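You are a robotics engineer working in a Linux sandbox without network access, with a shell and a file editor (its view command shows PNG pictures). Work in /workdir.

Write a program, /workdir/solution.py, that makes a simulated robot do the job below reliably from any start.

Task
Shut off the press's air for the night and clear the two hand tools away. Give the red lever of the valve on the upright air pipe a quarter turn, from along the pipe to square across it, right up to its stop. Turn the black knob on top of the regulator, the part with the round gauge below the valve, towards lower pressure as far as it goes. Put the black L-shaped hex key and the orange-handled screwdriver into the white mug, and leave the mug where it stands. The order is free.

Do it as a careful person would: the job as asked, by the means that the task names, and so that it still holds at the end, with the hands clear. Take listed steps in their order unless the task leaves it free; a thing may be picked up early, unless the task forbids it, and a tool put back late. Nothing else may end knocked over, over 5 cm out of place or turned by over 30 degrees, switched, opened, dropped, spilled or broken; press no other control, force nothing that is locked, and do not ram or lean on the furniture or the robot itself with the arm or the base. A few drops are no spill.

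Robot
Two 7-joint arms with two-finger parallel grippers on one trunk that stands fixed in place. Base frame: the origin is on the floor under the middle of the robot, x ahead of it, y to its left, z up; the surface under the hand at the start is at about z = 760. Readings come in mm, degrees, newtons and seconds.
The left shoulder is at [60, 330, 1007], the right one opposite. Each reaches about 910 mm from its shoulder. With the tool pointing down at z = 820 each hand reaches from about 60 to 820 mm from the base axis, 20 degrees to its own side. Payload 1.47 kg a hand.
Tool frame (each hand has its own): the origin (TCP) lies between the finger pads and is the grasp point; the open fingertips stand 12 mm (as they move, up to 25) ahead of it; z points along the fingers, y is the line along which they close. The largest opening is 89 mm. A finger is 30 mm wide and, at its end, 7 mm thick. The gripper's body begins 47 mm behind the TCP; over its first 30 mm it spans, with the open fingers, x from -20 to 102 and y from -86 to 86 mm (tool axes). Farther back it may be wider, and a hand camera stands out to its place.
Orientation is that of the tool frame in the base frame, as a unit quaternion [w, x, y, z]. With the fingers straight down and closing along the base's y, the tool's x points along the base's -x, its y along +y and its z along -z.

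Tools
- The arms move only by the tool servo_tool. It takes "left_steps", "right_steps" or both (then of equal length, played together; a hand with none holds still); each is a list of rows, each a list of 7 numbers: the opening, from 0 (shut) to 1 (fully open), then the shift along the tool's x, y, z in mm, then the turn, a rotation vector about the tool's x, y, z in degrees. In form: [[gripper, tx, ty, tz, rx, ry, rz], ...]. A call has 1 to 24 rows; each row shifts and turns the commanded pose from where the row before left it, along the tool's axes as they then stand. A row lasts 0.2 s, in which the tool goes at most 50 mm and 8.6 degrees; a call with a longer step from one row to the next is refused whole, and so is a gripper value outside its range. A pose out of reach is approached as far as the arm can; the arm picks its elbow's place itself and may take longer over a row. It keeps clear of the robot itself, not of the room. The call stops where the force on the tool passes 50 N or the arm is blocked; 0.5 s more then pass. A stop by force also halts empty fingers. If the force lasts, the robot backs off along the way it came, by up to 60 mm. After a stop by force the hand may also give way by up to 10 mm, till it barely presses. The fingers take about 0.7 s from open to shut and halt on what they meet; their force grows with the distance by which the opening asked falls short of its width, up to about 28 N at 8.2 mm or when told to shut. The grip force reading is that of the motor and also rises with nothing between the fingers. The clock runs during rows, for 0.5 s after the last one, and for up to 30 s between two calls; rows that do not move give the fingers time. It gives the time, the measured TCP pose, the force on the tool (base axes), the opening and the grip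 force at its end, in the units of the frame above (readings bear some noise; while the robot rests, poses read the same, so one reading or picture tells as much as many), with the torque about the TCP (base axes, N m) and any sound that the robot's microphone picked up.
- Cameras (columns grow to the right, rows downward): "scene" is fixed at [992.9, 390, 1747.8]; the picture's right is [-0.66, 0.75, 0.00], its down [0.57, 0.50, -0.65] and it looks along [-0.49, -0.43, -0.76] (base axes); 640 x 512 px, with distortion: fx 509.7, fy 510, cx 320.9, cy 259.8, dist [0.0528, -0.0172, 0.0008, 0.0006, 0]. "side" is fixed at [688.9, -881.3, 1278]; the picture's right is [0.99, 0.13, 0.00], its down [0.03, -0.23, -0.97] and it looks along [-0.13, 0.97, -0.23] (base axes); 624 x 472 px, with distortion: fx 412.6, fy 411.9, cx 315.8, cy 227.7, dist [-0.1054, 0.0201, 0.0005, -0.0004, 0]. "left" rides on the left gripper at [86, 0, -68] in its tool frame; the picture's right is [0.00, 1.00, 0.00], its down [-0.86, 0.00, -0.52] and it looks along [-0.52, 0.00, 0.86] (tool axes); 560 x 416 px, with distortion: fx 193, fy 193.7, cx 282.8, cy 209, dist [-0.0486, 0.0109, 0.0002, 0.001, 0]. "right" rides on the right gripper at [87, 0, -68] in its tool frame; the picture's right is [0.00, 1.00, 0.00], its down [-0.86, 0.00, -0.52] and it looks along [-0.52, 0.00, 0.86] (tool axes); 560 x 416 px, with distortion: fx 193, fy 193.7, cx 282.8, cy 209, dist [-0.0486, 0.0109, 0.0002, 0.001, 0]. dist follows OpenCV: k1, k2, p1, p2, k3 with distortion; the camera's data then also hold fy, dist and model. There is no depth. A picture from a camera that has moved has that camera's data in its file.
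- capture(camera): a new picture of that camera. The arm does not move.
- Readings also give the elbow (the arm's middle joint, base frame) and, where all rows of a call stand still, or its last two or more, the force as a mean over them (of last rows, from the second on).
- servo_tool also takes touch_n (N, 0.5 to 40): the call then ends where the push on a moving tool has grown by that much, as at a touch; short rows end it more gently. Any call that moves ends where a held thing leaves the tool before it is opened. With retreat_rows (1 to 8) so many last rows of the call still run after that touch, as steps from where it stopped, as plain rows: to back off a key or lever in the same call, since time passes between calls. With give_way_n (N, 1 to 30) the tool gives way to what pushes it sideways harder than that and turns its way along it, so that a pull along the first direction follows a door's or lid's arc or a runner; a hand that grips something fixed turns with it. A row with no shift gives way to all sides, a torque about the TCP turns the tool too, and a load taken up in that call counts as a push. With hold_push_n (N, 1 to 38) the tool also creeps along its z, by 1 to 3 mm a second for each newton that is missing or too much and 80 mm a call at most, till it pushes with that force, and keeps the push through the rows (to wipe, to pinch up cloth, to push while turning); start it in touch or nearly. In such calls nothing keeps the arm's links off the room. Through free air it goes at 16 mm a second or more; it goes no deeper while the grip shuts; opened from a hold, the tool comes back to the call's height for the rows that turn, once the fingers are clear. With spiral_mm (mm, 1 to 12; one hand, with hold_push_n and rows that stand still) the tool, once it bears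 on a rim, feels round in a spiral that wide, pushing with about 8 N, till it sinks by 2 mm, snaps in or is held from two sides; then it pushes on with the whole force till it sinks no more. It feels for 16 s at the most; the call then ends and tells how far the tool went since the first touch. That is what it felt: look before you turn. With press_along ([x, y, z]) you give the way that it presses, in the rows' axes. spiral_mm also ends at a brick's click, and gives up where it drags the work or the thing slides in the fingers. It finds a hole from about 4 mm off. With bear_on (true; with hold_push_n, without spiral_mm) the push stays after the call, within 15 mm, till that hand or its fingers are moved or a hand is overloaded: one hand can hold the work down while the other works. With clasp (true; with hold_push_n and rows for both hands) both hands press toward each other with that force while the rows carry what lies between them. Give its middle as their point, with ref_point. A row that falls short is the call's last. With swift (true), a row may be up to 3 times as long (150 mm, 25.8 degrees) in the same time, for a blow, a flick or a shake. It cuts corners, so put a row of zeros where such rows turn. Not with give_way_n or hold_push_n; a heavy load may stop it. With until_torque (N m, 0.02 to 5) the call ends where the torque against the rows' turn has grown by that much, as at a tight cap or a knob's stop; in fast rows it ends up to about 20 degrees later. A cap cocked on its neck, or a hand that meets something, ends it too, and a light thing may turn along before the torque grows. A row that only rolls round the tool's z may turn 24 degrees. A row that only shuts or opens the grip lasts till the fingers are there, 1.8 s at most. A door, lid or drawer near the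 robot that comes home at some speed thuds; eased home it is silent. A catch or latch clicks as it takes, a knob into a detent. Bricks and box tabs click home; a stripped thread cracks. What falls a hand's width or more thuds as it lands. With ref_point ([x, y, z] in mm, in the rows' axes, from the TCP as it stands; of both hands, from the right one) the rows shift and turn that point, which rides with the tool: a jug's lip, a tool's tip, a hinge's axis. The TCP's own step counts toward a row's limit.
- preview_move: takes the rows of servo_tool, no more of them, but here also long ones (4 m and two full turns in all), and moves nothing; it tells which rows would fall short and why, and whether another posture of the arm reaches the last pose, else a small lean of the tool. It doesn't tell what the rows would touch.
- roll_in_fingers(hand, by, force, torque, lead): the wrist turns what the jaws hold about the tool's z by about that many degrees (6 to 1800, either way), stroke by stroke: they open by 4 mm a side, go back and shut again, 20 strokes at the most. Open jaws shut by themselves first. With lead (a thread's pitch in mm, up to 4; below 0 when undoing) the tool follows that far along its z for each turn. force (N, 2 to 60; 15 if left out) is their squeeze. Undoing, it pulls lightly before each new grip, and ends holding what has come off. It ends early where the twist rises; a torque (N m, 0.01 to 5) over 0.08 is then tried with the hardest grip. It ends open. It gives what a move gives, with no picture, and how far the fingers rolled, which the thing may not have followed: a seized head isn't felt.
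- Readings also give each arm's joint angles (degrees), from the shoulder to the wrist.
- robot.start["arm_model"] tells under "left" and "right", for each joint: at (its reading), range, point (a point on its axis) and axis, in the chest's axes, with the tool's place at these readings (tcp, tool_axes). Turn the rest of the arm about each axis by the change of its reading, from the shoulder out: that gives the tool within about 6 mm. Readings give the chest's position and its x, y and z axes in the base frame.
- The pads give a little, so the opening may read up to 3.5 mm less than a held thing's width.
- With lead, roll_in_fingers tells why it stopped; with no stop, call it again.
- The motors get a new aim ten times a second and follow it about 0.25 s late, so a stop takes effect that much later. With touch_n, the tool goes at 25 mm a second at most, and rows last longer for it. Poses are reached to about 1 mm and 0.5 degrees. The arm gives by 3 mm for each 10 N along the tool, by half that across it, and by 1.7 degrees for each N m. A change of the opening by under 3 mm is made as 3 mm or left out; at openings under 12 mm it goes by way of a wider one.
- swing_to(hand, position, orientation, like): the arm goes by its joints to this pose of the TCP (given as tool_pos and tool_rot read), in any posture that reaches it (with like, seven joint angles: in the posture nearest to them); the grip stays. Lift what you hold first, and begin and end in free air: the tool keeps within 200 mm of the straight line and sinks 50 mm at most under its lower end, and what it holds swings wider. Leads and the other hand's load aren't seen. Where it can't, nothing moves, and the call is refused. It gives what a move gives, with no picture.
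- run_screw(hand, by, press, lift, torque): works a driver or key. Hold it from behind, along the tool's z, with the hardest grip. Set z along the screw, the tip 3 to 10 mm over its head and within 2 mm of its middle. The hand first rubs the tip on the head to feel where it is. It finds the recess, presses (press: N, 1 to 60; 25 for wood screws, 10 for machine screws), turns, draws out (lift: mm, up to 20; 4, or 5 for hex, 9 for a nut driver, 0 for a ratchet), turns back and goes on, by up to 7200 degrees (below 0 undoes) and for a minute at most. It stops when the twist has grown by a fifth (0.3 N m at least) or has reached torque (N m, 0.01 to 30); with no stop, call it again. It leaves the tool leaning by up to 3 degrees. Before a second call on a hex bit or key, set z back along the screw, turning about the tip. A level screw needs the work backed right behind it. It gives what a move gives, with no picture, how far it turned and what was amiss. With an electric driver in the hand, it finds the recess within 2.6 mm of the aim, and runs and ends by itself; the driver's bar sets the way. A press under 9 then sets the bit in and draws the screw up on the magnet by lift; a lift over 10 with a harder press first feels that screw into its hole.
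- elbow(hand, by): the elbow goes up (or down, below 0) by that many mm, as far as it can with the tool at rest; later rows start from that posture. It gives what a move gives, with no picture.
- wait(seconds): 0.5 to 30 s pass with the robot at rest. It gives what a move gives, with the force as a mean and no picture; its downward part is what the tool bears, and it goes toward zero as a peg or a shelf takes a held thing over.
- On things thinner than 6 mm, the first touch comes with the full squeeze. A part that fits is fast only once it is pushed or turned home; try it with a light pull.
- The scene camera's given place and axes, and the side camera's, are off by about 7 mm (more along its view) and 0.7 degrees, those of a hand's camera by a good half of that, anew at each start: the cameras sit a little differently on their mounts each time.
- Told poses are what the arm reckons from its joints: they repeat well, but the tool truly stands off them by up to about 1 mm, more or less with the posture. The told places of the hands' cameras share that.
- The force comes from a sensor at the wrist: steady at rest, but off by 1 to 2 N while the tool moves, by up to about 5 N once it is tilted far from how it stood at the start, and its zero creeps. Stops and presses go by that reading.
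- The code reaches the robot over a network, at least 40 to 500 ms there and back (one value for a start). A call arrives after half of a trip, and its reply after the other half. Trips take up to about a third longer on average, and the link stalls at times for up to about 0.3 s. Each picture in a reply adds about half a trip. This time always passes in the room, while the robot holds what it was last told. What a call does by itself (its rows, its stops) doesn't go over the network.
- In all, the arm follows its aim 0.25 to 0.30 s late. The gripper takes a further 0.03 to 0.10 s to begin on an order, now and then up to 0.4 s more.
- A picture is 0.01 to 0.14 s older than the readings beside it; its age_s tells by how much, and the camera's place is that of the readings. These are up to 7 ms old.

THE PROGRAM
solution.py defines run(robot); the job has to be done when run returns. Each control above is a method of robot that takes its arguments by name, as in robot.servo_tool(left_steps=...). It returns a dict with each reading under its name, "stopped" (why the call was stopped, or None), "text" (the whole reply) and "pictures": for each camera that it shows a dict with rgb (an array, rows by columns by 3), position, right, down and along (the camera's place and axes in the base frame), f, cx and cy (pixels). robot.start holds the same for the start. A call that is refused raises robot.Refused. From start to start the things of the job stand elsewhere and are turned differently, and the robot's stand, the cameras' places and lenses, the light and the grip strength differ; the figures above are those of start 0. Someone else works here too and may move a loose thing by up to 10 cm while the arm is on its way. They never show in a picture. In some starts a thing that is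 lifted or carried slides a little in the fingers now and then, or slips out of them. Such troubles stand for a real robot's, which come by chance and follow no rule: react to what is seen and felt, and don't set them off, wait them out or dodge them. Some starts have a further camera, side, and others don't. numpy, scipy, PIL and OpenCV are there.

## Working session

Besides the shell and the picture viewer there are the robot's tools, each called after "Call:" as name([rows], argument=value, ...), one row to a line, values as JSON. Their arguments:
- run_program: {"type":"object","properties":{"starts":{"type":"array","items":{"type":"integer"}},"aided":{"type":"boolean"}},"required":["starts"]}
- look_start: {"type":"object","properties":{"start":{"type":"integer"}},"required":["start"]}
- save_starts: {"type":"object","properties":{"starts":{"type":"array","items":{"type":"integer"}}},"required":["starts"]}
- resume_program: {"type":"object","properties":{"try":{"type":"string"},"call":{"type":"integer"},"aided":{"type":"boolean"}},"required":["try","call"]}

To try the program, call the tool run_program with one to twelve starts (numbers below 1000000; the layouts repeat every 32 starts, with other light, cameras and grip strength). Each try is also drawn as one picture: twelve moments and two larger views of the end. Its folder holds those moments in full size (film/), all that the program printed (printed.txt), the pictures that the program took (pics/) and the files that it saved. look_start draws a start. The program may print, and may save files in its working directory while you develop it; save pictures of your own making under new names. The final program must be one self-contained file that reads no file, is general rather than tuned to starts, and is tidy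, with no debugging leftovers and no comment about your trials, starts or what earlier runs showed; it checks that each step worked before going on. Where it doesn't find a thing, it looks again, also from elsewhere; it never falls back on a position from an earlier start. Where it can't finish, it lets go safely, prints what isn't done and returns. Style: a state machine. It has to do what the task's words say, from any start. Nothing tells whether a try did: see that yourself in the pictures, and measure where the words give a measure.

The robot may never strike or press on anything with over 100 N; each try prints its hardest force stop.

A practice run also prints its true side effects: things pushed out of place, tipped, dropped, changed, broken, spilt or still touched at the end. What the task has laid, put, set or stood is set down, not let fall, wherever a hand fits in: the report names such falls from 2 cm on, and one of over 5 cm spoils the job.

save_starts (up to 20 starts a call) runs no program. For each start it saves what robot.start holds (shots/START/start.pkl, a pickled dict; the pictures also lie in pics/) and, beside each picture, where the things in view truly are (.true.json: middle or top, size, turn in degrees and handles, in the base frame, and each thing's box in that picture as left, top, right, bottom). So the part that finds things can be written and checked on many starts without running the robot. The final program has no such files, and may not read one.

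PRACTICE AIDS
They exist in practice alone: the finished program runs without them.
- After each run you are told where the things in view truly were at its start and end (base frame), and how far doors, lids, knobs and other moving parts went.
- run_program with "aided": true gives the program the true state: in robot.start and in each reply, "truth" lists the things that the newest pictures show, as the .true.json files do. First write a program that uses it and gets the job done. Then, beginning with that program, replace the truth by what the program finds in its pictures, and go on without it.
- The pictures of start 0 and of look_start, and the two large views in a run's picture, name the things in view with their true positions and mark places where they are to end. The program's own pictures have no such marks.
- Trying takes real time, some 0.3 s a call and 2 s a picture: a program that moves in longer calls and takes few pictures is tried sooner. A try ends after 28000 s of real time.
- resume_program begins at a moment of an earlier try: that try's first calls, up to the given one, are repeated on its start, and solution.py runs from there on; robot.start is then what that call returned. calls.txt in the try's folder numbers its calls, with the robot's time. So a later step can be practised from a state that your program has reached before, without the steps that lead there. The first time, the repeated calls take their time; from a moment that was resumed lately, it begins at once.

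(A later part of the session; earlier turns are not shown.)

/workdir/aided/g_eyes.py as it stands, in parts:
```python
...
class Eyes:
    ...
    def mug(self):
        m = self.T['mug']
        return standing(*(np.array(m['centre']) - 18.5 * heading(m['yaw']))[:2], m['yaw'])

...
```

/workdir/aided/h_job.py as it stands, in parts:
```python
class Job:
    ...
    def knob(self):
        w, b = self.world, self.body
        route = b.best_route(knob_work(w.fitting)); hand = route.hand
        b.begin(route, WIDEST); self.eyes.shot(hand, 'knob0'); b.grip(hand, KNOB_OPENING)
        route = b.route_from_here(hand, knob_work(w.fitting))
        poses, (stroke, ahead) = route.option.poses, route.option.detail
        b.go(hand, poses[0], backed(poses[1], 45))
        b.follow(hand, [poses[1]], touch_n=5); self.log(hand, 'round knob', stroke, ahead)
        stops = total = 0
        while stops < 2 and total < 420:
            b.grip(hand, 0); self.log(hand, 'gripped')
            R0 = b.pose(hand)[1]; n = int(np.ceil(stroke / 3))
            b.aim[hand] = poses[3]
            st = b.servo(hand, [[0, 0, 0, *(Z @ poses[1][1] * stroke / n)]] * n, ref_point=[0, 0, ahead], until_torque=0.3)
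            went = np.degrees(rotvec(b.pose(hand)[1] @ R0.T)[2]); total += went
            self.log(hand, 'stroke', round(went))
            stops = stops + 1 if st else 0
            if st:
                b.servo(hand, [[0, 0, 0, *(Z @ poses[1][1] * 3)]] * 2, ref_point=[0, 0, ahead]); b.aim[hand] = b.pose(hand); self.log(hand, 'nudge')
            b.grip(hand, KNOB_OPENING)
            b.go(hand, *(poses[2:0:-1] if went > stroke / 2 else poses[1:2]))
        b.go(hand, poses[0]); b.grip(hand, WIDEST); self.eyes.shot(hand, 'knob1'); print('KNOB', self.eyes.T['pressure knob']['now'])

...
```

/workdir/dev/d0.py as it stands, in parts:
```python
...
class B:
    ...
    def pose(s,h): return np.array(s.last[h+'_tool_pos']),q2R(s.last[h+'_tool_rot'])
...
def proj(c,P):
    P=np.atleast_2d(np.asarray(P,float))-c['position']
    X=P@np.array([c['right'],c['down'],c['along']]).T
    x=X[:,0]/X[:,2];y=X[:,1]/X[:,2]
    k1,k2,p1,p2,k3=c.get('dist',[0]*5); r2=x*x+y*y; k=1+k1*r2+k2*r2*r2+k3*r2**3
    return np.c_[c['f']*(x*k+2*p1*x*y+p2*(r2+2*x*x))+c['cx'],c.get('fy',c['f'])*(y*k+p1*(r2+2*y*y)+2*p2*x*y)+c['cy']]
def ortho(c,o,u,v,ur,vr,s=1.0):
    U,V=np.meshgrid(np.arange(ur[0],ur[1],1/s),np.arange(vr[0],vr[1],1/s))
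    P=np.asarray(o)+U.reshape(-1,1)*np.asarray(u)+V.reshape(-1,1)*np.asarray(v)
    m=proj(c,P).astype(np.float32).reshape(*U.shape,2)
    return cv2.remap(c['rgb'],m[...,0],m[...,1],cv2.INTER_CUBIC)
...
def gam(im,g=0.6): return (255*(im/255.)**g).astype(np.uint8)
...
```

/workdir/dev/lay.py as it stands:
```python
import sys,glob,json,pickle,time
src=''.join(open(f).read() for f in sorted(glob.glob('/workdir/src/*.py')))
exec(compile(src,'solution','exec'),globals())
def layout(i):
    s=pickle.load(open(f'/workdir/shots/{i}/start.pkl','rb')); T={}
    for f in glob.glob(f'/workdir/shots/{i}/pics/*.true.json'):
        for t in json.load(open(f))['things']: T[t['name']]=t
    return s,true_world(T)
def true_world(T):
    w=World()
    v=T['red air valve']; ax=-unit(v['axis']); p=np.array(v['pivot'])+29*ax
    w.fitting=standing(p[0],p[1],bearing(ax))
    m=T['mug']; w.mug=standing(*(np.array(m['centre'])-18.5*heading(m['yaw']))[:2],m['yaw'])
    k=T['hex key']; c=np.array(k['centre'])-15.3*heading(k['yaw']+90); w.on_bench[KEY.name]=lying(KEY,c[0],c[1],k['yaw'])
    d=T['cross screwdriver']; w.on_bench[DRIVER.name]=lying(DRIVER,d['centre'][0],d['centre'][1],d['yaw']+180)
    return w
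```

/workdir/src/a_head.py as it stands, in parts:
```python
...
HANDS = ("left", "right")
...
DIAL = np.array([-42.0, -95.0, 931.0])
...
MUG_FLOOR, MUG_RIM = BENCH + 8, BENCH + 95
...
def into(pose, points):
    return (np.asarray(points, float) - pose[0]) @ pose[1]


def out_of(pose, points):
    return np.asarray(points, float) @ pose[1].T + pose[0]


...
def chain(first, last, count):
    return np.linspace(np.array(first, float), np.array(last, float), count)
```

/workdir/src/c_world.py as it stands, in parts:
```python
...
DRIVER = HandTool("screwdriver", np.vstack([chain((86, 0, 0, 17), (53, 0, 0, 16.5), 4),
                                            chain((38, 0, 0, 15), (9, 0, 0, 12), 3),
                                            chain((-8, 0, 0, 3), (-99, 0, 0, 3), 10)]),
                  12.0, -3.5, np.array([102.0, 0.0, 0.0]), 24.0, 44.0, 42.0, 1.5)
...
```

```bash
cd /workdir && for s in 2 10 18 25 26 27 21 28; do echo == $s; grep -E 'PUT|SETBACK|inside \[|inhand (over|inside)|left the tool|PROP| down ' runs/020_start$s/printed.txt | cut -c1-150 ; done
```

```text
== 2
t=86 prop | left [702.4, 145.7, 790.4] F [-0.2, 0.9, 2.1] T [0.03, -0.03, 0.0] w 0.0 22.7 stopped in row 19 (left hand): the held thing left the tool;
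PROP 1 [-17.6  52.9  -9.5] -0.0 12.2 4.0
PROP 1 [-14.6  53.9  -9.5] -0.0 12.2 4.0
t=124 prop | left [702.0, 146.2, 794.5] F [-0.3, -0.3, -0.3] T [0.03, -0.05, 0.0] w 0.0 22.7 stopped in row 8 (left hand): the held thing left the too
PROP 1 [-15.6  54.9  -9.5] -0.0 12.2 4.0
PROP 1 [ 0.7  0.9 -1.9] 9.7 12.2 -0.0
t=169 down [0.3 0.2 0.3] | right [735.7, 27.3, 795.1] F [0.5, -0.3, 0.2] T [0.03, 0.06, 0.03] w 19.6 0.0  
   inhand over [ 32.7 -13.1  35.3] want [ 30.5 -16.2  37.5] handle [21.4  0.8 35.6] 77
t=185 inside [0.  0.6 0. ] | right [355.7, 154.2, 877.3] F [-0.3, -0.4, 0.1] T [0.07, -0.02, 0.04] w 5.2 26.7  
   inhand inside [ 32.3 -13.   35.4] want [ 30.5 -16.2  37.5] handle [21.3 -0.  35.4] 77
PUT [346.0, 143.0, 814.0] 77 [766.0, 861.0] off [  2. -15.] h [ 0.5  -0.87  0.  ] mug moved [0. 0. 0.]
t=218 down [ 0.3 -0.2  0.4] | left [666.4, 41.9, 786.8] F [-0.2, -0.1, -0.2] T [0.01, -0.02, 0.0] w 43.6 0.1  
   inhand over [ 2.9 -0.  12.1] want [ 3.   0.  14.4] handle [-54.4  -0.1  11.6] 83
t=235 inside [ 0.2 -0.4 -0.1] | left [339.6, 172.6, 879.0] F [0.1, -0.3, -1.0] T [-0.01, 0.0, -0.04] w 27.2 28.2  
   inhand inside [ 3.1 -0.4 11.7] want [ 3.   0.  14.4] handle [-53.3  -0.   10.3] 83
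PUT [333.0, 138.0, 863.0] 66 [762.0, 963.0] off [-11. -20.] h [-0.5  -0.87  0.  ] mug moved [0. 0. 0.]
== 10
PROP 1 [ 0.  -2.1 -1.1] 12.2 13.6 0.0
t=80 down [ 0.2  0.4 -0.8] | left [477.4, 122.4, 794.0] F [-0.1, 0.1, -0.2] T [0.0, -0.02, 0.0] w 19.6 0.1  
   inhand over [ 26.  -14.8  39.4] want [ 27.  -13.4  40.7] handle [20.9 -0.3 31.4] 77
t=95 inside [-0.2  0.8  0.1] | left [317.8, 153.9, 876.0] F [0.0, 0.2, -0.1] T [-0.02, 0.0, 0.02] w 5.6 26.6  
   inhand inside [ 26.  -14.4  40.3] want [ 27.  -13.4  40.7] handle [20.2  0.1 31.5] 77
PUT [302.0, 156.0, 814.0] 77 [766.0, 862.0] off [-18.  -9.] h [-0.77 -0.64  0.  ] mug moved [0. 0. 0.]
t=134 down [ 0.2  0.6 -0. ] | left [468.4, 189.0, 786.4] F [0.1, 0.0, -0.1] T [0.0, 0.02, 0.01] w 44.0 0.0  
   inhand over [ 4.4 -0.3 10.7] want [ 3.   0.  14.4] handle [-52.   -0.1   9.7] 77
t=150 inside [-0.   0.2 -0.7] | left [324.3, 169.1, 869.8] F [0.4, 0.2, -0.7] T [0.03, 0.0, -0.03] w 27.2 27.7  
   inhand inside [ 4.4 -0.5 10.7] want [ 3.   0.  14.4] handle [-52.8  -0.5  10.4] 77
PUT [303.0, 149.0, 862.0] 66 [761.0, 962.0] off [-17. -16.] h [-0.5  -0.87  0.  ] mug moved [0. 0. 0.]
== 18
PROP 1 [ 0.1  2.4 -1.5] 10.3 12.2 -2.0
t=77 down [ 0.1 -0.5  0.4] | right [453.2, -80.1, 792.3] F [-0.4, -0.3, 0.2] T [0.05, -0.04, 0.02] w 20.4 0.0  
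   inhand over [ 29.  -15.1  36.1] want [ 28.9 -15.3  36.3] handle [20.7 -0.5 30.1] 80
t=89 inside [-0.5  0.2 -0.6] | right [294.3, 55.4, 873.9] F [-0.2, -0.3, -0.2] T [0.02, -0.05, -0.04] w 6.0 27.4  
   inhand inside [ 29.3 -14.6  35.5] want [ 28.9 -15.3  36.3] handle [20.9  0.4 30.9] 80
PUT [293.0, 71.0, 814.0] 80 [766.0, 862.0] off [-15.  12.] h [-0.94  0.34  0.  ] mug moved [0. 0. 0.]
t=121 down [-0.4 -0.  -0.3] | left [418.0, -138.5, 786.1] F [-0.2, 0.2, 0.0] T [-0.03, -0.04, 0.0] w 43.6 0.0  
t=124 lifted | left [418.3, -138.6, 906.7] F [0.1, 0.1, -0.3] T [0.0, 0.02, 0.0] w 0.0 22.2 stopped in row 6 (left hand): the held thing left the tool
SETBACK lost
t=147 down [-0.1 -0.8  0.4] | right [408.6, -16.5, 789.0] F [0.0, 0.1, 0.4] T [-0.01, -0.02, -0.01] w 43.6 0.0  
   inhand over [ 2.8 -0.5 17.9] want [ 4.2 -0.  16.2] handle [-52.6   3.7  21.9] 108
t=165 inside [ 0.7  0.1 -0.3] | right [315.7, 56.3, 872.2] F [-0.1, -0.4, -0.5] T [-0.01, -0.1, -0.08] w 25.9 28.0  
   inhand inside [ 3.9 -0.7 18.4] want [ 4.2 -0.  16.2] handle [-52.5   3.1  22.9] 108
PUT [283.0, 72.0, 862.0] 117 [763.0, 961.0] off [-25.  13.] h [-0.94  0.34  0.  ] mug moved [0. 0. 0.]
== 25
PROP 1 [ 2.6  0.8 -1.9] 9.7 12.2 0.0
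t=77 down [-0.4  0.3 -0. ] | right [620.3, -220.1, 791.9] F [-0.1, 0.1, 0.1] T [-0.02, -0.02, 0.01] w 20.4 0.1  
   inhand over [ 29.3 -13.9  36.6] want [ 29.1 -15.3  36.9] handle [21.1  1.4 31.9] 78
t=89 inside [-0.1 -0.1 -0.2] | right [345.5, -66.0, 874.9] F [-0.2, -0.8, -0.2] T [0.1, -0.03, 0.08] w 6.0 26.7  
   inhand inside [ 29.2 -14.8  36.9] want [ 29.1 -15.3  36.9] handle [21.   0.5 32.3] 78
PUT [344.0, -81.0, 814.0] 80 [766.0, 862.0] off [ 12. -16.] h [ 0.77 -0.64  0.  ] mug moved [0. 0. 0.]
t=119 down [ 0.  -0.7  0.1] | right [558.2, -247.1, 786.5] F [0.0, -0.4, -0.1] T [0.06, 0.0, 0.01] w 44.4 0.0  
   inhand over [ 2.8  0.5 10.5] want [ 3.  -0.  14.4] handle [-54.2   0.3  11.3] 90
t=134 inside [ 0.2  0.3 -0.4] | right [323.0, -82.7, 878.3] F [-0.2, 0.8, -1.5] T [0.15, 0.02, -0.1] w 27.2 28.1  
   inhand inside [ 2.6  0.5 10.9] want [ 3.  -0.  14.4] handle [-54.4   0.2  11.9] 90
PUT [329.0, -42.0, 862.0] 80 [761.0, 963.0] off [-3. 23.] h [-0.5   0.87  0.  ] mug moved [-0.2  0.7  0. ]
== 26
t=68 prop | left [572.3, 70.5, 797.6] F [-0.1, 0.1, -0.1] T [0.03, -0.04, 0.03] w 0.0 22.6 stopped in row 24 (left hand): the held thing left the tool
PROP 1 [-33.8 -46.2  -9.5] -0.0 12.2 -4.0
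PROP 1 [ 0.6 -0.6 -1.9] 9.7 12.2 -1.0
t=103 down [-0.2 -0.   0. ] | left [661.0, 143.5, 791.0] F [0.2, 0.1, 0.2] T [-0.02, 0.03, -0.01] w 19.6 0.2  
   inhand over [-36.6  14.6  23.3] want [-37.5  13.6  24.3] handle [-27.   -0.3  19.1] 77
t=117 inside [ 0.2  0.3 -0.1] | left [397.0, 110.1, 871.3] F [0.0, -0.4, -0.5] T [0.12, 0.01, 0.04] w 5.6 26.6  
   inhand inside [-36.3  13.9  24. ] want [-37.5  13.6  24.3] handle [-27.3  -0.6  18.5] 77
PUT [401.0, 127.0, 814.0] 80 [765.0, 863.0] off [-7. 20.] h [-0.5   0.87  0.  ] mug moved [0. 0. 0.]
t=149 down [ 0.2  0.4 -0. ] | left [586.8, 162.2, 786.4] F [0.1, 0.3, 0.1] T [-0.06, 0.0, 0.01] w 43.6 0.2  
   inhand over [ 3.1 -0.7 12. ] want [ 3.   0.  14.4] handle [-53.9  -0.6  11.6] 89
t=164 inside [0.3 0.7 0.6] | left [428.8, 105.4, 879.3] F [0.5, -1.0, -0.3] T [-0.09, -0.12, -0.2] w 27.2 27.5  
   inhand inside [ 2.6 -0.  11.5] want [ 3.   0.  14.4] handle [-54.4   0.1  11.2] 89
PUT [426.0, 102.0, 868.0] 93 [766.0, 971.0] off [18. -5.] h [-0.77 -0.64  0.  ] mug moved [0. 0. 0.]
== 27
PROP 1 [ 1.3 -0.3 -1.9] 9.7 12.2 1.0
t=66 down [-0.5  0.6  0.1] | right [393.0, -229.0, 794.9] F [0.5, -0.2, 0.3] T [0.0, 0.05, 0.01] w 20.4 0.0  
   inhand over [ 27.4 -14.2  43.9] want [ 27.9 -13.7  43.3] handle [21.4  0.5 35.2] 77
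t=79 inside [-0.1 -0.5 -0.2] | right [385.2, 99.8, 877.9] F [-0.6, 0.4, -1.9] T [-0.05, -0.24, -0.04] w 5.2 26.7  
   inhand inside [ 25.5 -13.7  46.5] want [ 27.9 -13.7  43.3] handle [21.   0.1 35.1] 77
PUT [402.0, 89.0, 813.0] 76 [766.0, 860.0] off [23. -3.] h [1. 0. 0.] mug moved [0. 0. 0.]
t=112 down [ 0.3 -0.1 -0. ] | left [328.5, -257.5, 786.4] F [0.0, -0.4, 0.0] T [0.07, -0.01, 0.04] w 43.6 0.0  
   inhand over [-2.2 -0.6 11. ] want [-3.   0.  14.4] handle [54.1  0.6 10. ] 77
t=125 inside [ 0.3  0.5 -0.1] | left [369.2, 97.1, 878.4] F [2.2, -0.6, -0.7] T [0.07, -0.09, 0.19] w 26.0 28.3  
   inhand inside [-1.4 -0.2  9.1] want [-3.   0.  14.4] handle [55.6  0.7  9.7] 78
PUT [388.0, 114.0, 865.0] 74 [762.0, 968.0] off [ 9. 22.] h [0.5  0.87 0.  ] mug moved [0. 0. 0.]
== 21
PROP 1 [-1.9 -1.4 -1.6] 11.5 13.6 -1.0
t=112 down [-0.2  0.   0.3] | right [531.0, -300.7, 793.8] F [0.0, 0.2, -0.4] T [-0.02, 0.03, 0.0] w 19.6 0.0  
   inhand over [-32.   14.6  32.6] want [-32.8  13.4  32.9] handle [-24.   -0.5  25.6] 77
t=127 inside [-0.4 -0.   0.2] | right [369.4, -98.6, 873.5] F [0.3, -0.2, -0.7] T [-0.02, -0.02, 0.0] w 5.6 26.3  
   inhand inside [-32.2  14.4  32.3] want [-32.8  13.4  32.9] handle [-24.8   0.2  26.2] 77
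PUT [377.0, -110.0, 814.0] 78 [765.0, 862.0] off [18. -7.] h [ 0.94 -0.34  0.  ] mug moved [0. 0. 0.]
t=154 down [ 0.7 -0.4 -0.5] | right [533.5, -247.0, 785.9] F [0.2, 0.1, -0.2] T [-0.01, 0.04, -0.01] w 43.6 0.0  
   inhand over [-1.5 -0.1 11.3] want [-3.   0.  14.4] handle [54.6 -0.6 10.9] 78
t=171 inside [-0.5 -0.3  0. ] | right [351.3, -104.7, 878.5] F [0.4, -0.5, -1.2] T [-0.02, -0.01, 0.01] w 26.8 27.5  
   inhand inside [-2.7  0.  11. ] want [-3.   0.  14.4] handle [53.6  0.2 10.1] 78
PUT [378.0, -116.0, 862.0] 65 [762.0, 962.0] off [ 19. -13.] h [ 0.77 -0.64  0.  ] mug moved [0. 0. 0.]
== 28
PROP 24 [-1.3  1.5 -1.5] 10.3 12.2 0.0
t=122 down [ 0.1  0.5 -0. ] | left [526.3, 203.0, 791.9] F [0.1, 0.1, -0.1] T [-0.01, -0.01, 0.0] w 20.4 0.1  
   inhand over [ 29.6 -14.4  37.6] want [ 28.9 -15.3  36.3] handle [21.2  0.6 31.7] 77
t=137 inside [ 0.2  0.3 -0.4] | left [455.6, 9.1, 874.1] F [-0.1, -0.6, 0.0] T [0.06, 0.01, 0.05] w 6.0 26.5  
   inhand inside [ 29.7 -14.2  36.7] want [ 28.9 -15.3  36.3] handle [22.   0.9 31.5] 77
PUT [468.0, 5.0, 813.0] 76 [766.0, 861.0] off [16. 10.] h [0.77 0.64 0.  ] mug moved [0. 0. 0.]
t=170 down [ 0.1 -0.1 -0.1] | left [546.6, 123.0, 786.3] F [0.4, -0.2, 0.4] T [0.03, 0.05, -0.01] w 44.0 0.0  
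   inhand over [-1.9  1.1 11.4] want [-3.  -0.  14.4] handle [55.4  0.1 11. ] 77
t=182 inside [-0.3  0.5 -0.2] | left [447.4, -8.0, 870.3] F [-0.1, -1.1, -0.6] T [0.02, 0.03, 0.09] w 27.2 28.1  
   inhand inside [-2.   0.2 11.3] want [-3.  -0.  14.4] handle [55.2  0.1 10.9] 77
PUT [468.0, 9.0, 865.0] 70 [762.0, 967.0] off [16. 14.] h [0.5  0.87 0.  ] mug moved [0. 0. 0.]
```

```bash
cd /workdir && python - <<'E'
import pickle,cv2,numpy as np,glob
def ld(f): return pickle.load(open(glob.glob('/workdir/runs/'+f+'.pkl')[0],'rb'))
ims=[ld(f)[0]['rgb'] for f in ['013_start2/04_fitting','013_start10/*knob0','013_start26/*lever0','013_start6/*knob1']]
ims=[cv2.resize(np.ascontiguousarray(i),(840,624),interpolation=cv2.INTER_CUBIC) for i in ims]
cv2.imwrite('v/m1.png',np.vstack([np.hstack(ims[:2]),np.hstack(ims[2:])])[...,::-1])
import sys; sys.path.insert(0,'dev')
from d0 import proj
out=[]
import json
for i in (0,1,2,10,18,25):
    s=pickle.load(open(f'shots/{i}/start.pkl','rb')); c=s['pictures']['scene']
    T={t['name']:t for f in glob.glob(f'shots/{i}/pics/*.true.json') for t in json.load(open(f))['things']}
    u,v=proj(c,np.array(T['red air valve']['pivot'])+[20,0,-60])[0].astype(int)
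    im=cv2.copyMakeBorder(np.ascontiguousarray(c['rgb']),200,200,200,200,0)[v+200-110:v+200+110,u+200-70:u+200+70]
    out.append(cv2.resize(im,None,fx=2,fy=2,interpolation=cv2.INTER_CUBIC)); print(i,c['position'],c['rgb'].shape,c['f'],list(s['pictures']),[ (k,s['pictures'][k]['rgb'].shape,round(s['pictures'][k]['f'])) for k in('left','right')])
cv2.imwrite('v/m2.png',np.hstack(out)[...,::-1])
E
```

```text
0 [ 992.9  390.  1747.8] (512, 640, 3) 509.7 ['scene', 'right', 'left', 'side'] [('left', (416, 560, 3), 193), ('right', (416, 560, 3), 193)]
1 [ 405.1 -844.  1557. ] (512, 640, 3) 479.9 ['scene', 'right', 'left', 'side'] [('left', (416, 560, 3), 193), ('right', (416, 560, 3), 193)]
2 [1147.6   22.1 1800.6] (512, 640, 3) 454.1 ['scene', 'right', 'left', 'side'] [('left', (416, 560, 3), 193), ('right', (416, 560, 3), 193)]
10 [ 710.2 -506.1 1776.9] (512, 640, 3) 506.0 ['scene', 'right', 'left', 'side'] [('left', (416, 560, 3), 193), ('right', (416, 560, 3), 193)]
18 [ 774.9  593.3 1803.3] (512, 640, 3) 525.1 ['scene', 'right', 'left', 'side'] [('left', (416, 560, 3), 193), ('right', (416, 560, 3), 193)]
25 [1006.   306.6 1832.3] (512, 640, 3) 568.9 ['scene', 'right', 'left', 'side'] [('left', (416, 560, 3), 193), ('right', (416, 560, 3), 193)]
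```

View /workdir/v/m1.png

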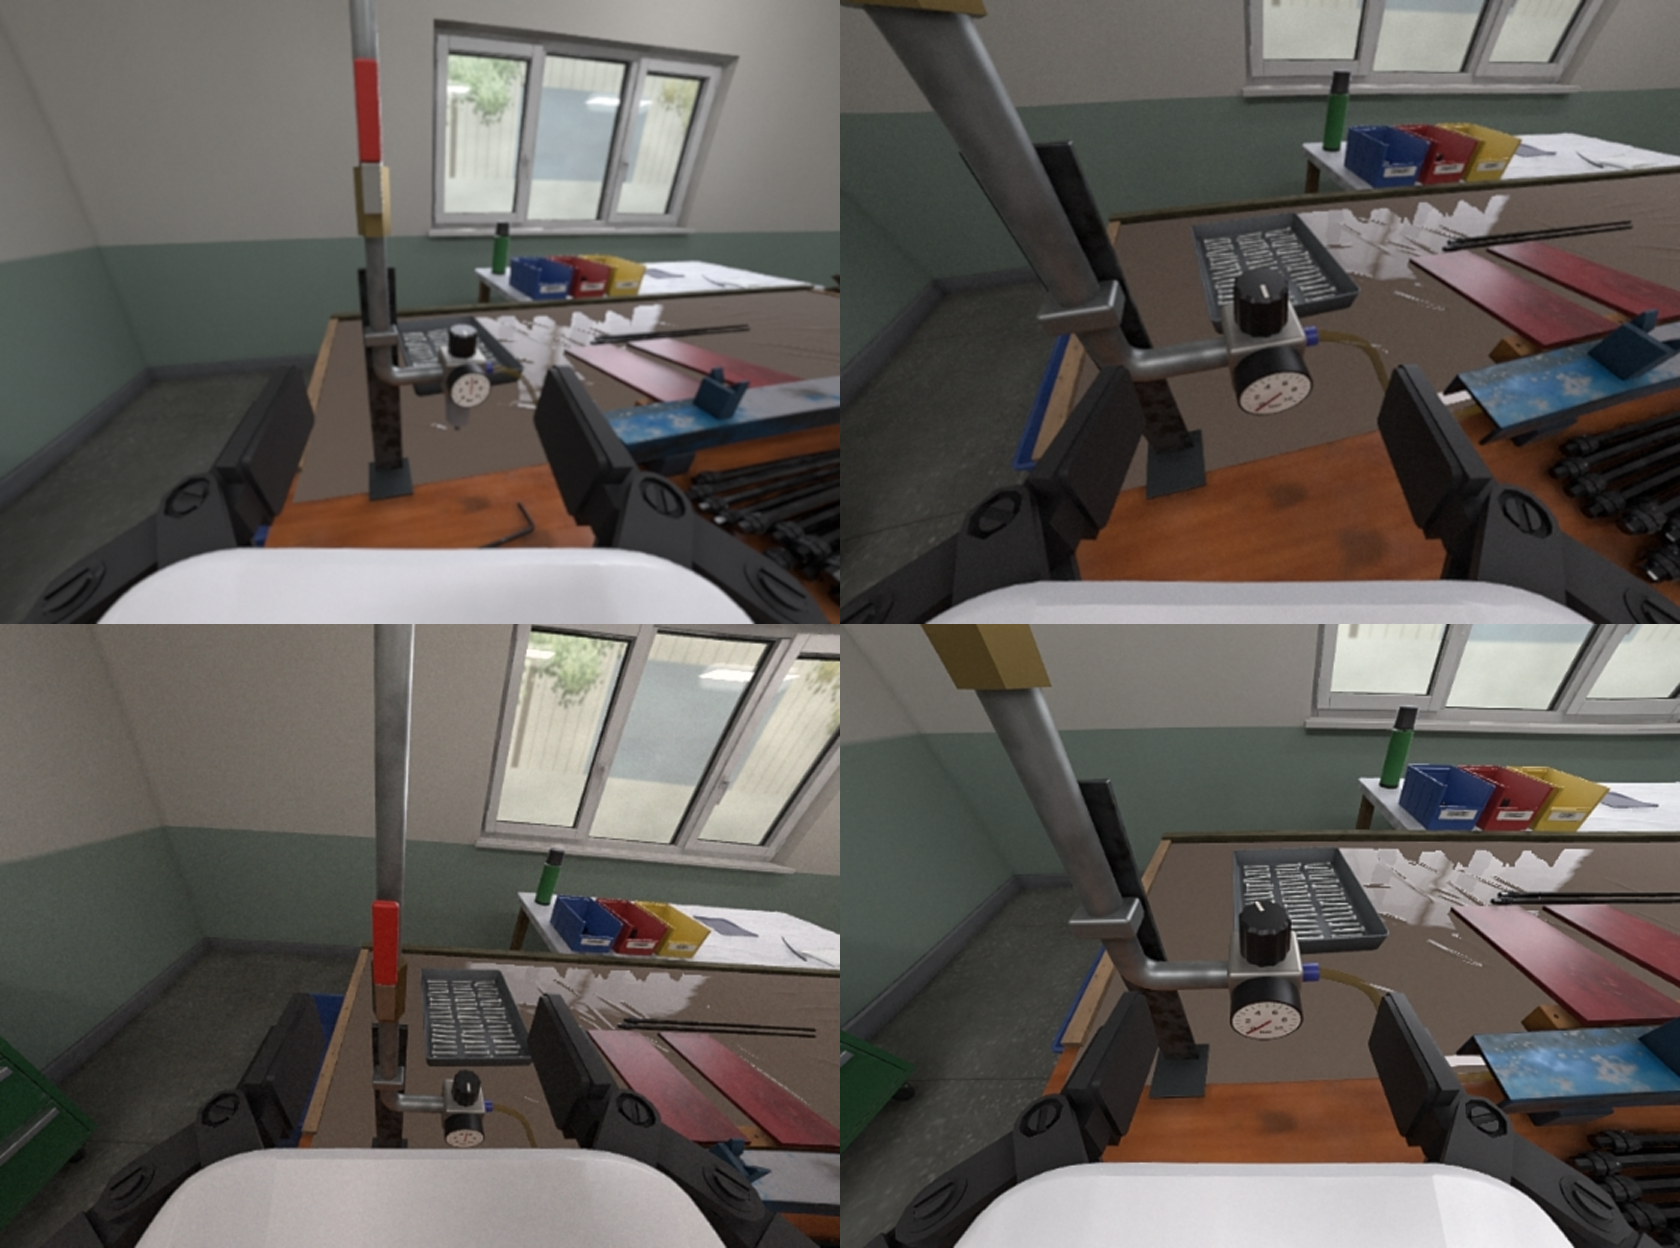

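View /workdir/v/m2.png

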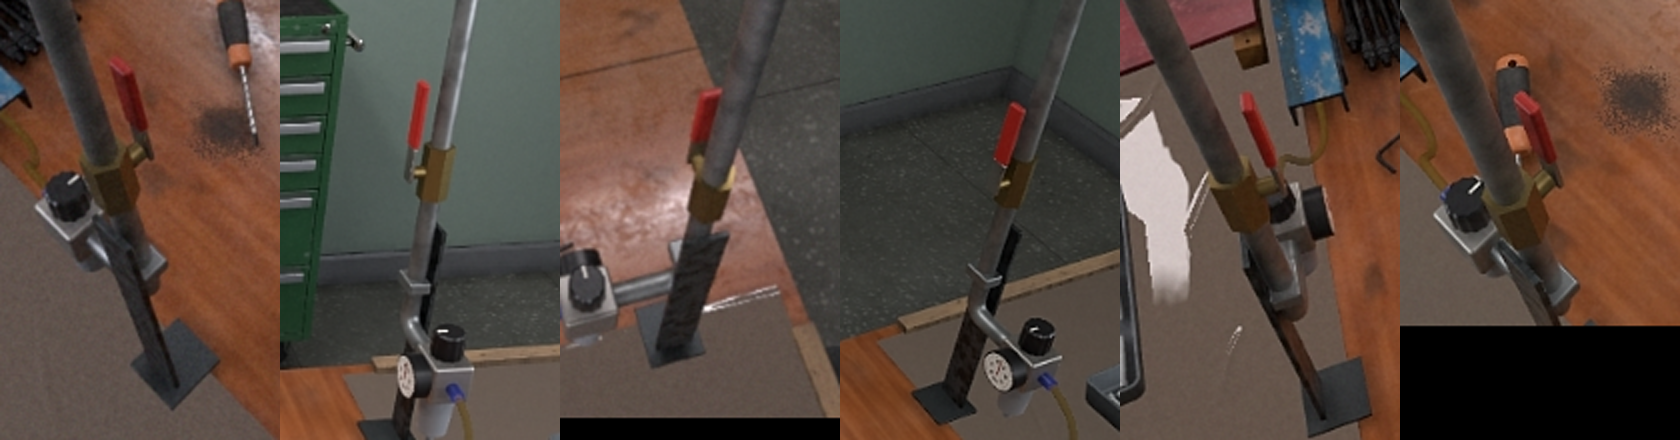

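```bash
cd /workdir && python - <<'E'
import pickle,cv2,numpy as np,glob,sys
sys.path.insert(0,'dev')
from lay import *
from d0 import ortho
rows=[]
for s in (10,6,26,2,18,25):
    row=[]
    for f in sorted(glob.glob(f'runs/013_start{s}/*.pkl')):
        if not any(t in f for t in('fitting','knob','lever')): continue
        c,rd,T,seen=pickle.load(open(f,'rb')); w=true_world(T); F=w.fitting
        im=ortho(c,out_of(F,DIAL),-F[1][:,1],-Z,(-30,30),(-30,30),3)
        cv2.putText(im,f.split('/')[-1][3:-4]+' %d %d'%(T['pressure knob']['now'],T['red air valve']['now']),(2,12),0,0.45,(255,255,0)); row.append(im)
    rows.append(np.hstack(row[:5]))
print(list(T))
cv2.imwrite('v/m1.png',np.vstack(rows)[...,::-1])
E
grep -c . /dev/null; grep -h 'moved' runs/01[2-9]*/printed.txt runs/020*/printed.txt | grep mug | grep -v PUT | awk '{print $3,$4}' | uniq | head -80 | tr '\n' ' '
```

```text
['red air valve', 'pressure knob', 'hex key', 'mug', 'cross screwdriver', 'gauge needle', 'white spring guide']
0
[379.0, -103.0, [271.0, 169.0, [467.0, 247.0, [353.0, 142.0, [381.0, 12.0, [348.0, -75.0, [316.0, 147.0, [271.0, 169.0, [323.0, 70.0, [353.0, 142.0, [348.0, -75.0, [400.0, 90.0, [396.0, 100.0, [460.0, 12.0, [299.0, -139.0, [422.0, -22.0, [473.0, 50.0, [316.0, 147.0, [323.0, 70.0, [400.0, 90.0, [396.0, 100.0, [422.0, -22.0, [283.0, 291.0, [335.0, 306.0, [323.0, 70.0, [353.0, 142.0, [405.0, 91.0, [373.0, -91.0, [348.0, -75.0, [460.0, 12.0, [448.0, 3.0, [299.0, -139.0, [316.0, 147.0, [323.0, 70.0, [353.0, 142.0, [373.0, -91.0, [369.0, 149.0, [348.0, -75.0, [400.0, 90.0, [396.0, 100.0, [316.0, 147.0, [323.0, 70.0, [353.0, 142.0, [373.0, -91.0, [348.0, -75.0, [400.0, 90.0, [396.0, 100.0, [460.0, 12.0, 
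```

View /workdir/v/m1.png

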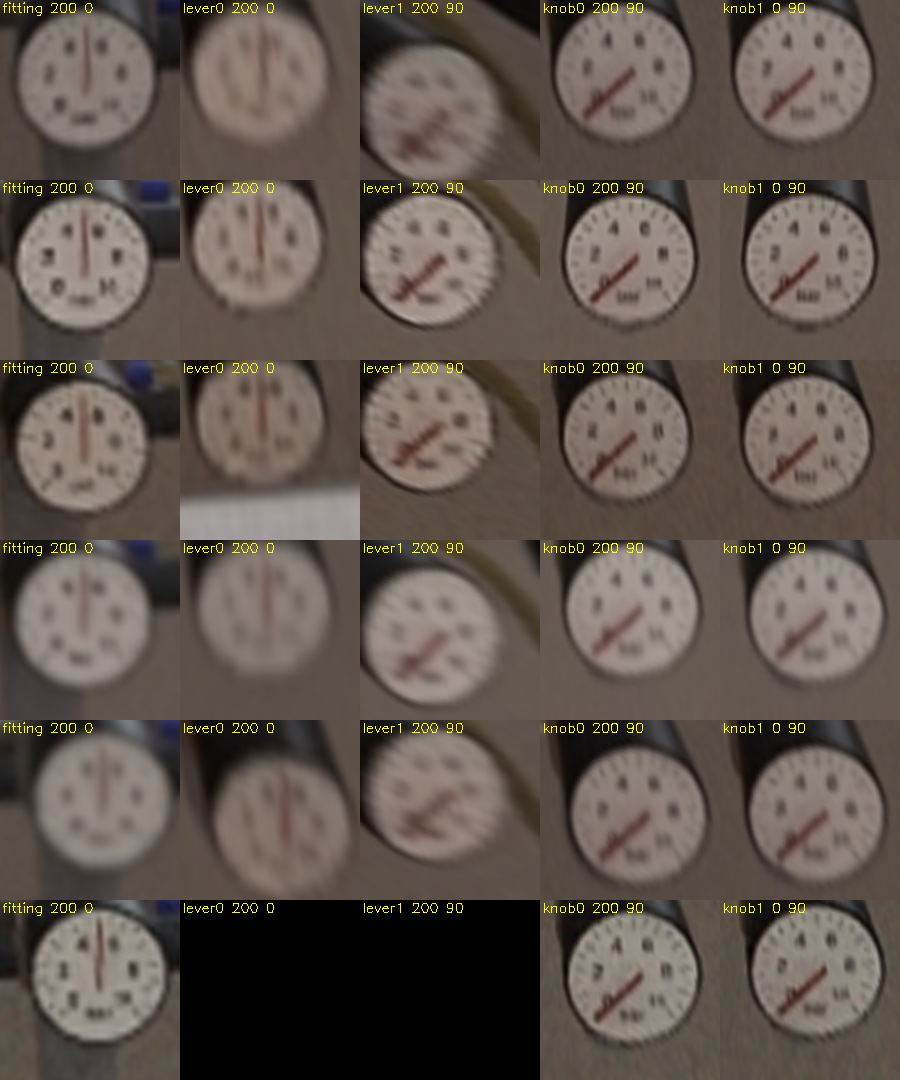

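```bash
cd /workdir && export OMP_NUM_THREADS=1 && python - <<'E'
import pickle,cv2,numpy as np,glob,sys,re
sys.path.insert(0,'dev')
from lay import *
from d0 import proj,ortho,gam
for d in sorted(glob.glob('runs/01[2-9]*')+glob.glob('runs/020*')):
    fs=sorted(glob.glob(d+'/*.pkl')); 
    if not fs: continue
    i=int(d.split('start')[1]); T0={t['name']:t for f in glob.glob(f'shots/{i}/pics/*.true.json') for t in json.load(open(f))['things']}
    for f in fs:
        if re.search('fetch0|prop0|pick',f):
            T=pickle.load(open(f,'rb'))[2]
            m={n:round(float(np.linalg.norm(np.array(T[n]['centre'])-T0[n]['centre']))) for n in('hex key','mug','cross screwdriver')}
            if max(m.values())>2: print(f,m)
            break
# cameras in the tool frame
from scipy.spatial.transform import Rotation as Ro
P=[]
for i in range(32):
    s=pickle.load(open(f'shots/{i}/start.pkl','rb'))
    for h in HANDS:
        c=s['pictures'][h]; w,x,y,z=s[h+'_tool_rot']; pose=(np.array(s[h+'_tool_pos']),Ro.from_quat([x,y,z,w]).as_matrix())
        P.append([*into(pose,c['position']),*(np.array(c['along'])@pose[1]),*(np.array(c['right'])@pose[1]),c['f'],c['fy'],c['cx'],c['cy'],*c['dist'][:2],s[h+'_width']])
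P=np.array(P); np.set_printoptions(precision=3,suppress=True,linewidth=200); print(P.mean(0)); print(P.std(0)); print(P.min(0)); print(P.max(0))
E
```

```text
[ 86.002   0.387 -68.272  -0.517   0.      0.856   0.      1.     -0.    193.    193.7   282.8   209.     -0.049   0.011  88.775]
[0.359 0.525 0.455 0.001 0.001 0.001 0.001 0.    0.001 0.    0.    0.    0.    0.    0.    0.066]
[ 84.1    -0.4   -68.8    -0.519  -0.002   0.855  -0.002   1.     -0.002 193.    193.7   282.8   209.     -0.049   0.011  88.7  ]
[ 86.6     1.2   -65.6    -0.515   0.002   0.858   0.002   1.      0.003 193.    193.7   282.8   209.     -0.049   0.011  89.   ]
```

```bash
cd /workdir && export OMP_NUM_THREADS=1 && python - <<'E'
import pickle,cv2,numpy as np,glob,sys,re
sys.path.insert(0,'dev')
from lay import *
from d0 import proj,ortho,gam
acc=[];seen=set()
for f in sorted(glob.glob('runs/0[12]*/*.pkl')):
    try: c,rd,T,_=pickle.load(open(f,'rb'))
    except Exception: continue
    if c['rgb'].shape!=(416,560,3) or not re.search('survey|prop0|pick|fetch0',f): continue
    h=min(HANDS,key=lambda h:np.linalg.norm(np.array(rd[h+'_tool_pos'])-c['position']))
    k=(f.split('start')[1].split('/')[0],h)
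    if k in seen: continue
    seen.add(k); acc.append((k,c['rgb']))
print(len(acc))
m=np.median([a for _,a in acc],0).astype(np.uint8)
cam=dict(position=np.array([86,0.4,-68.3]),right=Y,down=np.array([-.856,0,-.517]),along=np.array([-.517,0,.856]),f=193,fy=193.7,cx=282.8,cy=209,dist=[-0.0486,0.0109,0.0002,0.001,0])
def show(im):
    im=cv2.resize(gam(im[220:,:],0.5),None,fx=3,fy=3,interpolation=cv2.INTER_CUBIC)
    for s in(1,-1):
        for a,b in [((15,44.5,12),(-15,44.5,12)),((15,44.5,12),(15,51.5,12)),((-15,44.5,12),(-15,44.5,-25)),((15,44.5,12),(15,44.5,-25)),((15,51.5,12),(15,57,-25)),((20,0,-47),(20,40,-47))]:
            p=(proj(cam,chain(a,b,8)*(1,s,1))-(0,220)+0.5)*3
            cv2.polylines(im,[p.astype(np.int32)],False,(0,255,0),1)
    return im
cv2.imwrite('v/m1.png',np.vstack([show(m),show(acc[3][1])])[...,::-1])
E
```

```text
33
```

View /workdir/v/m1.png

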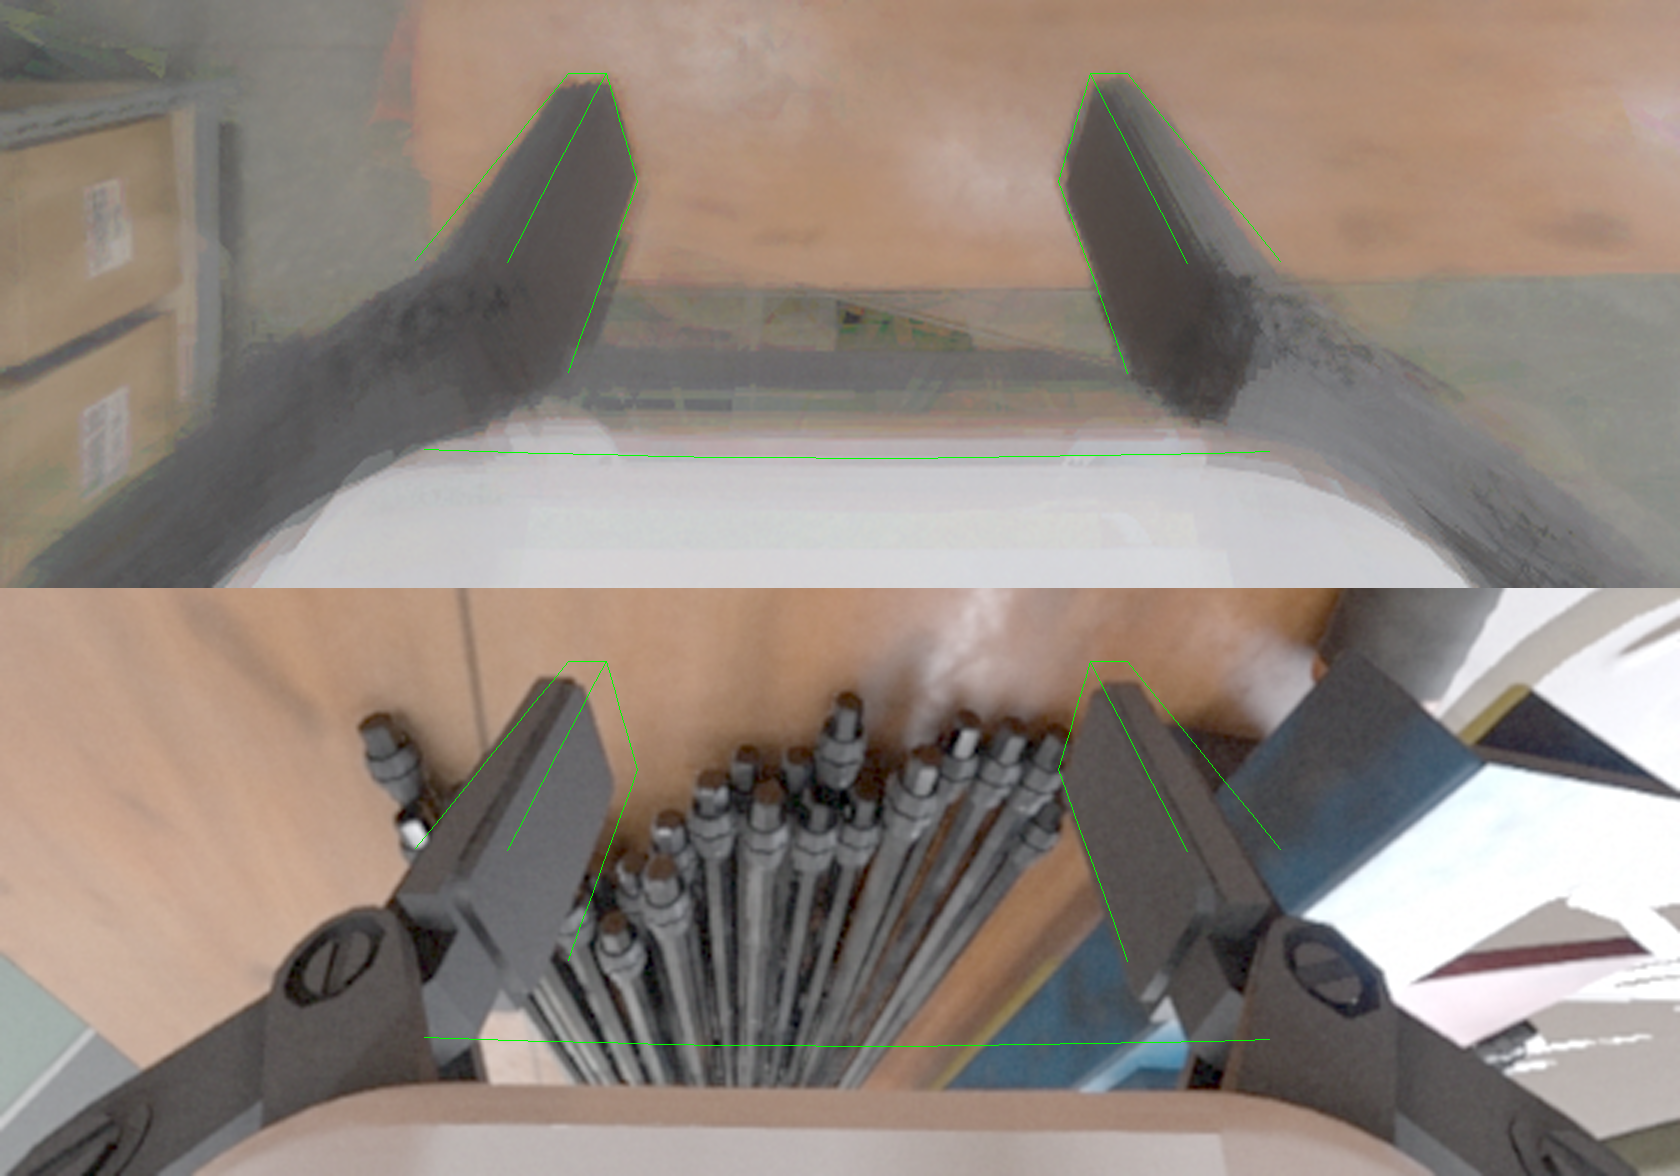

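```bash
cd /workdir && export OMP_NUM_THREADS=1 && python - <<'E'
import pickle,cv2,numpy as np,glob,sys,re
sys.path.insert(0,'dev')
from lay import *
from d0 import proj,ortho,gam,grid
rows=[[],[],[],[]]
for s in (2,10,18,25,26,28):
    for r,tag in enumerate(('mughex','mugscr')):
        c,rd,T,seen=pickle.load(open(glob.glob(f'runs/020_start{s}/*{tag}.pkl')[0],'rb')); w=true_world(T)
        rows[r].append(ortho(c,w.mug[0]+MUG_RIM*Z,X,-Y,(-92,92),(-92,92),1.5))
for s in (2,10,18,25,26,28):
    c,rd,T,seen=pickle.load(open(glob.glob(f'runs/020_start{s}/*pickscr.pkl')[0],'rb')); w=true_world(T); p=w.on_bench[DRIVER.name]
    rows[2].append(ortho(c,p[0],p[1][:,1],p[1][:,0],(-46,46),(-115,115),3))
cv2.imwrite('v/m1.png',np.vstack([np.hstack(r) for r in rows[:3]])[...,::-1])
E
```

```text
(no output)
```

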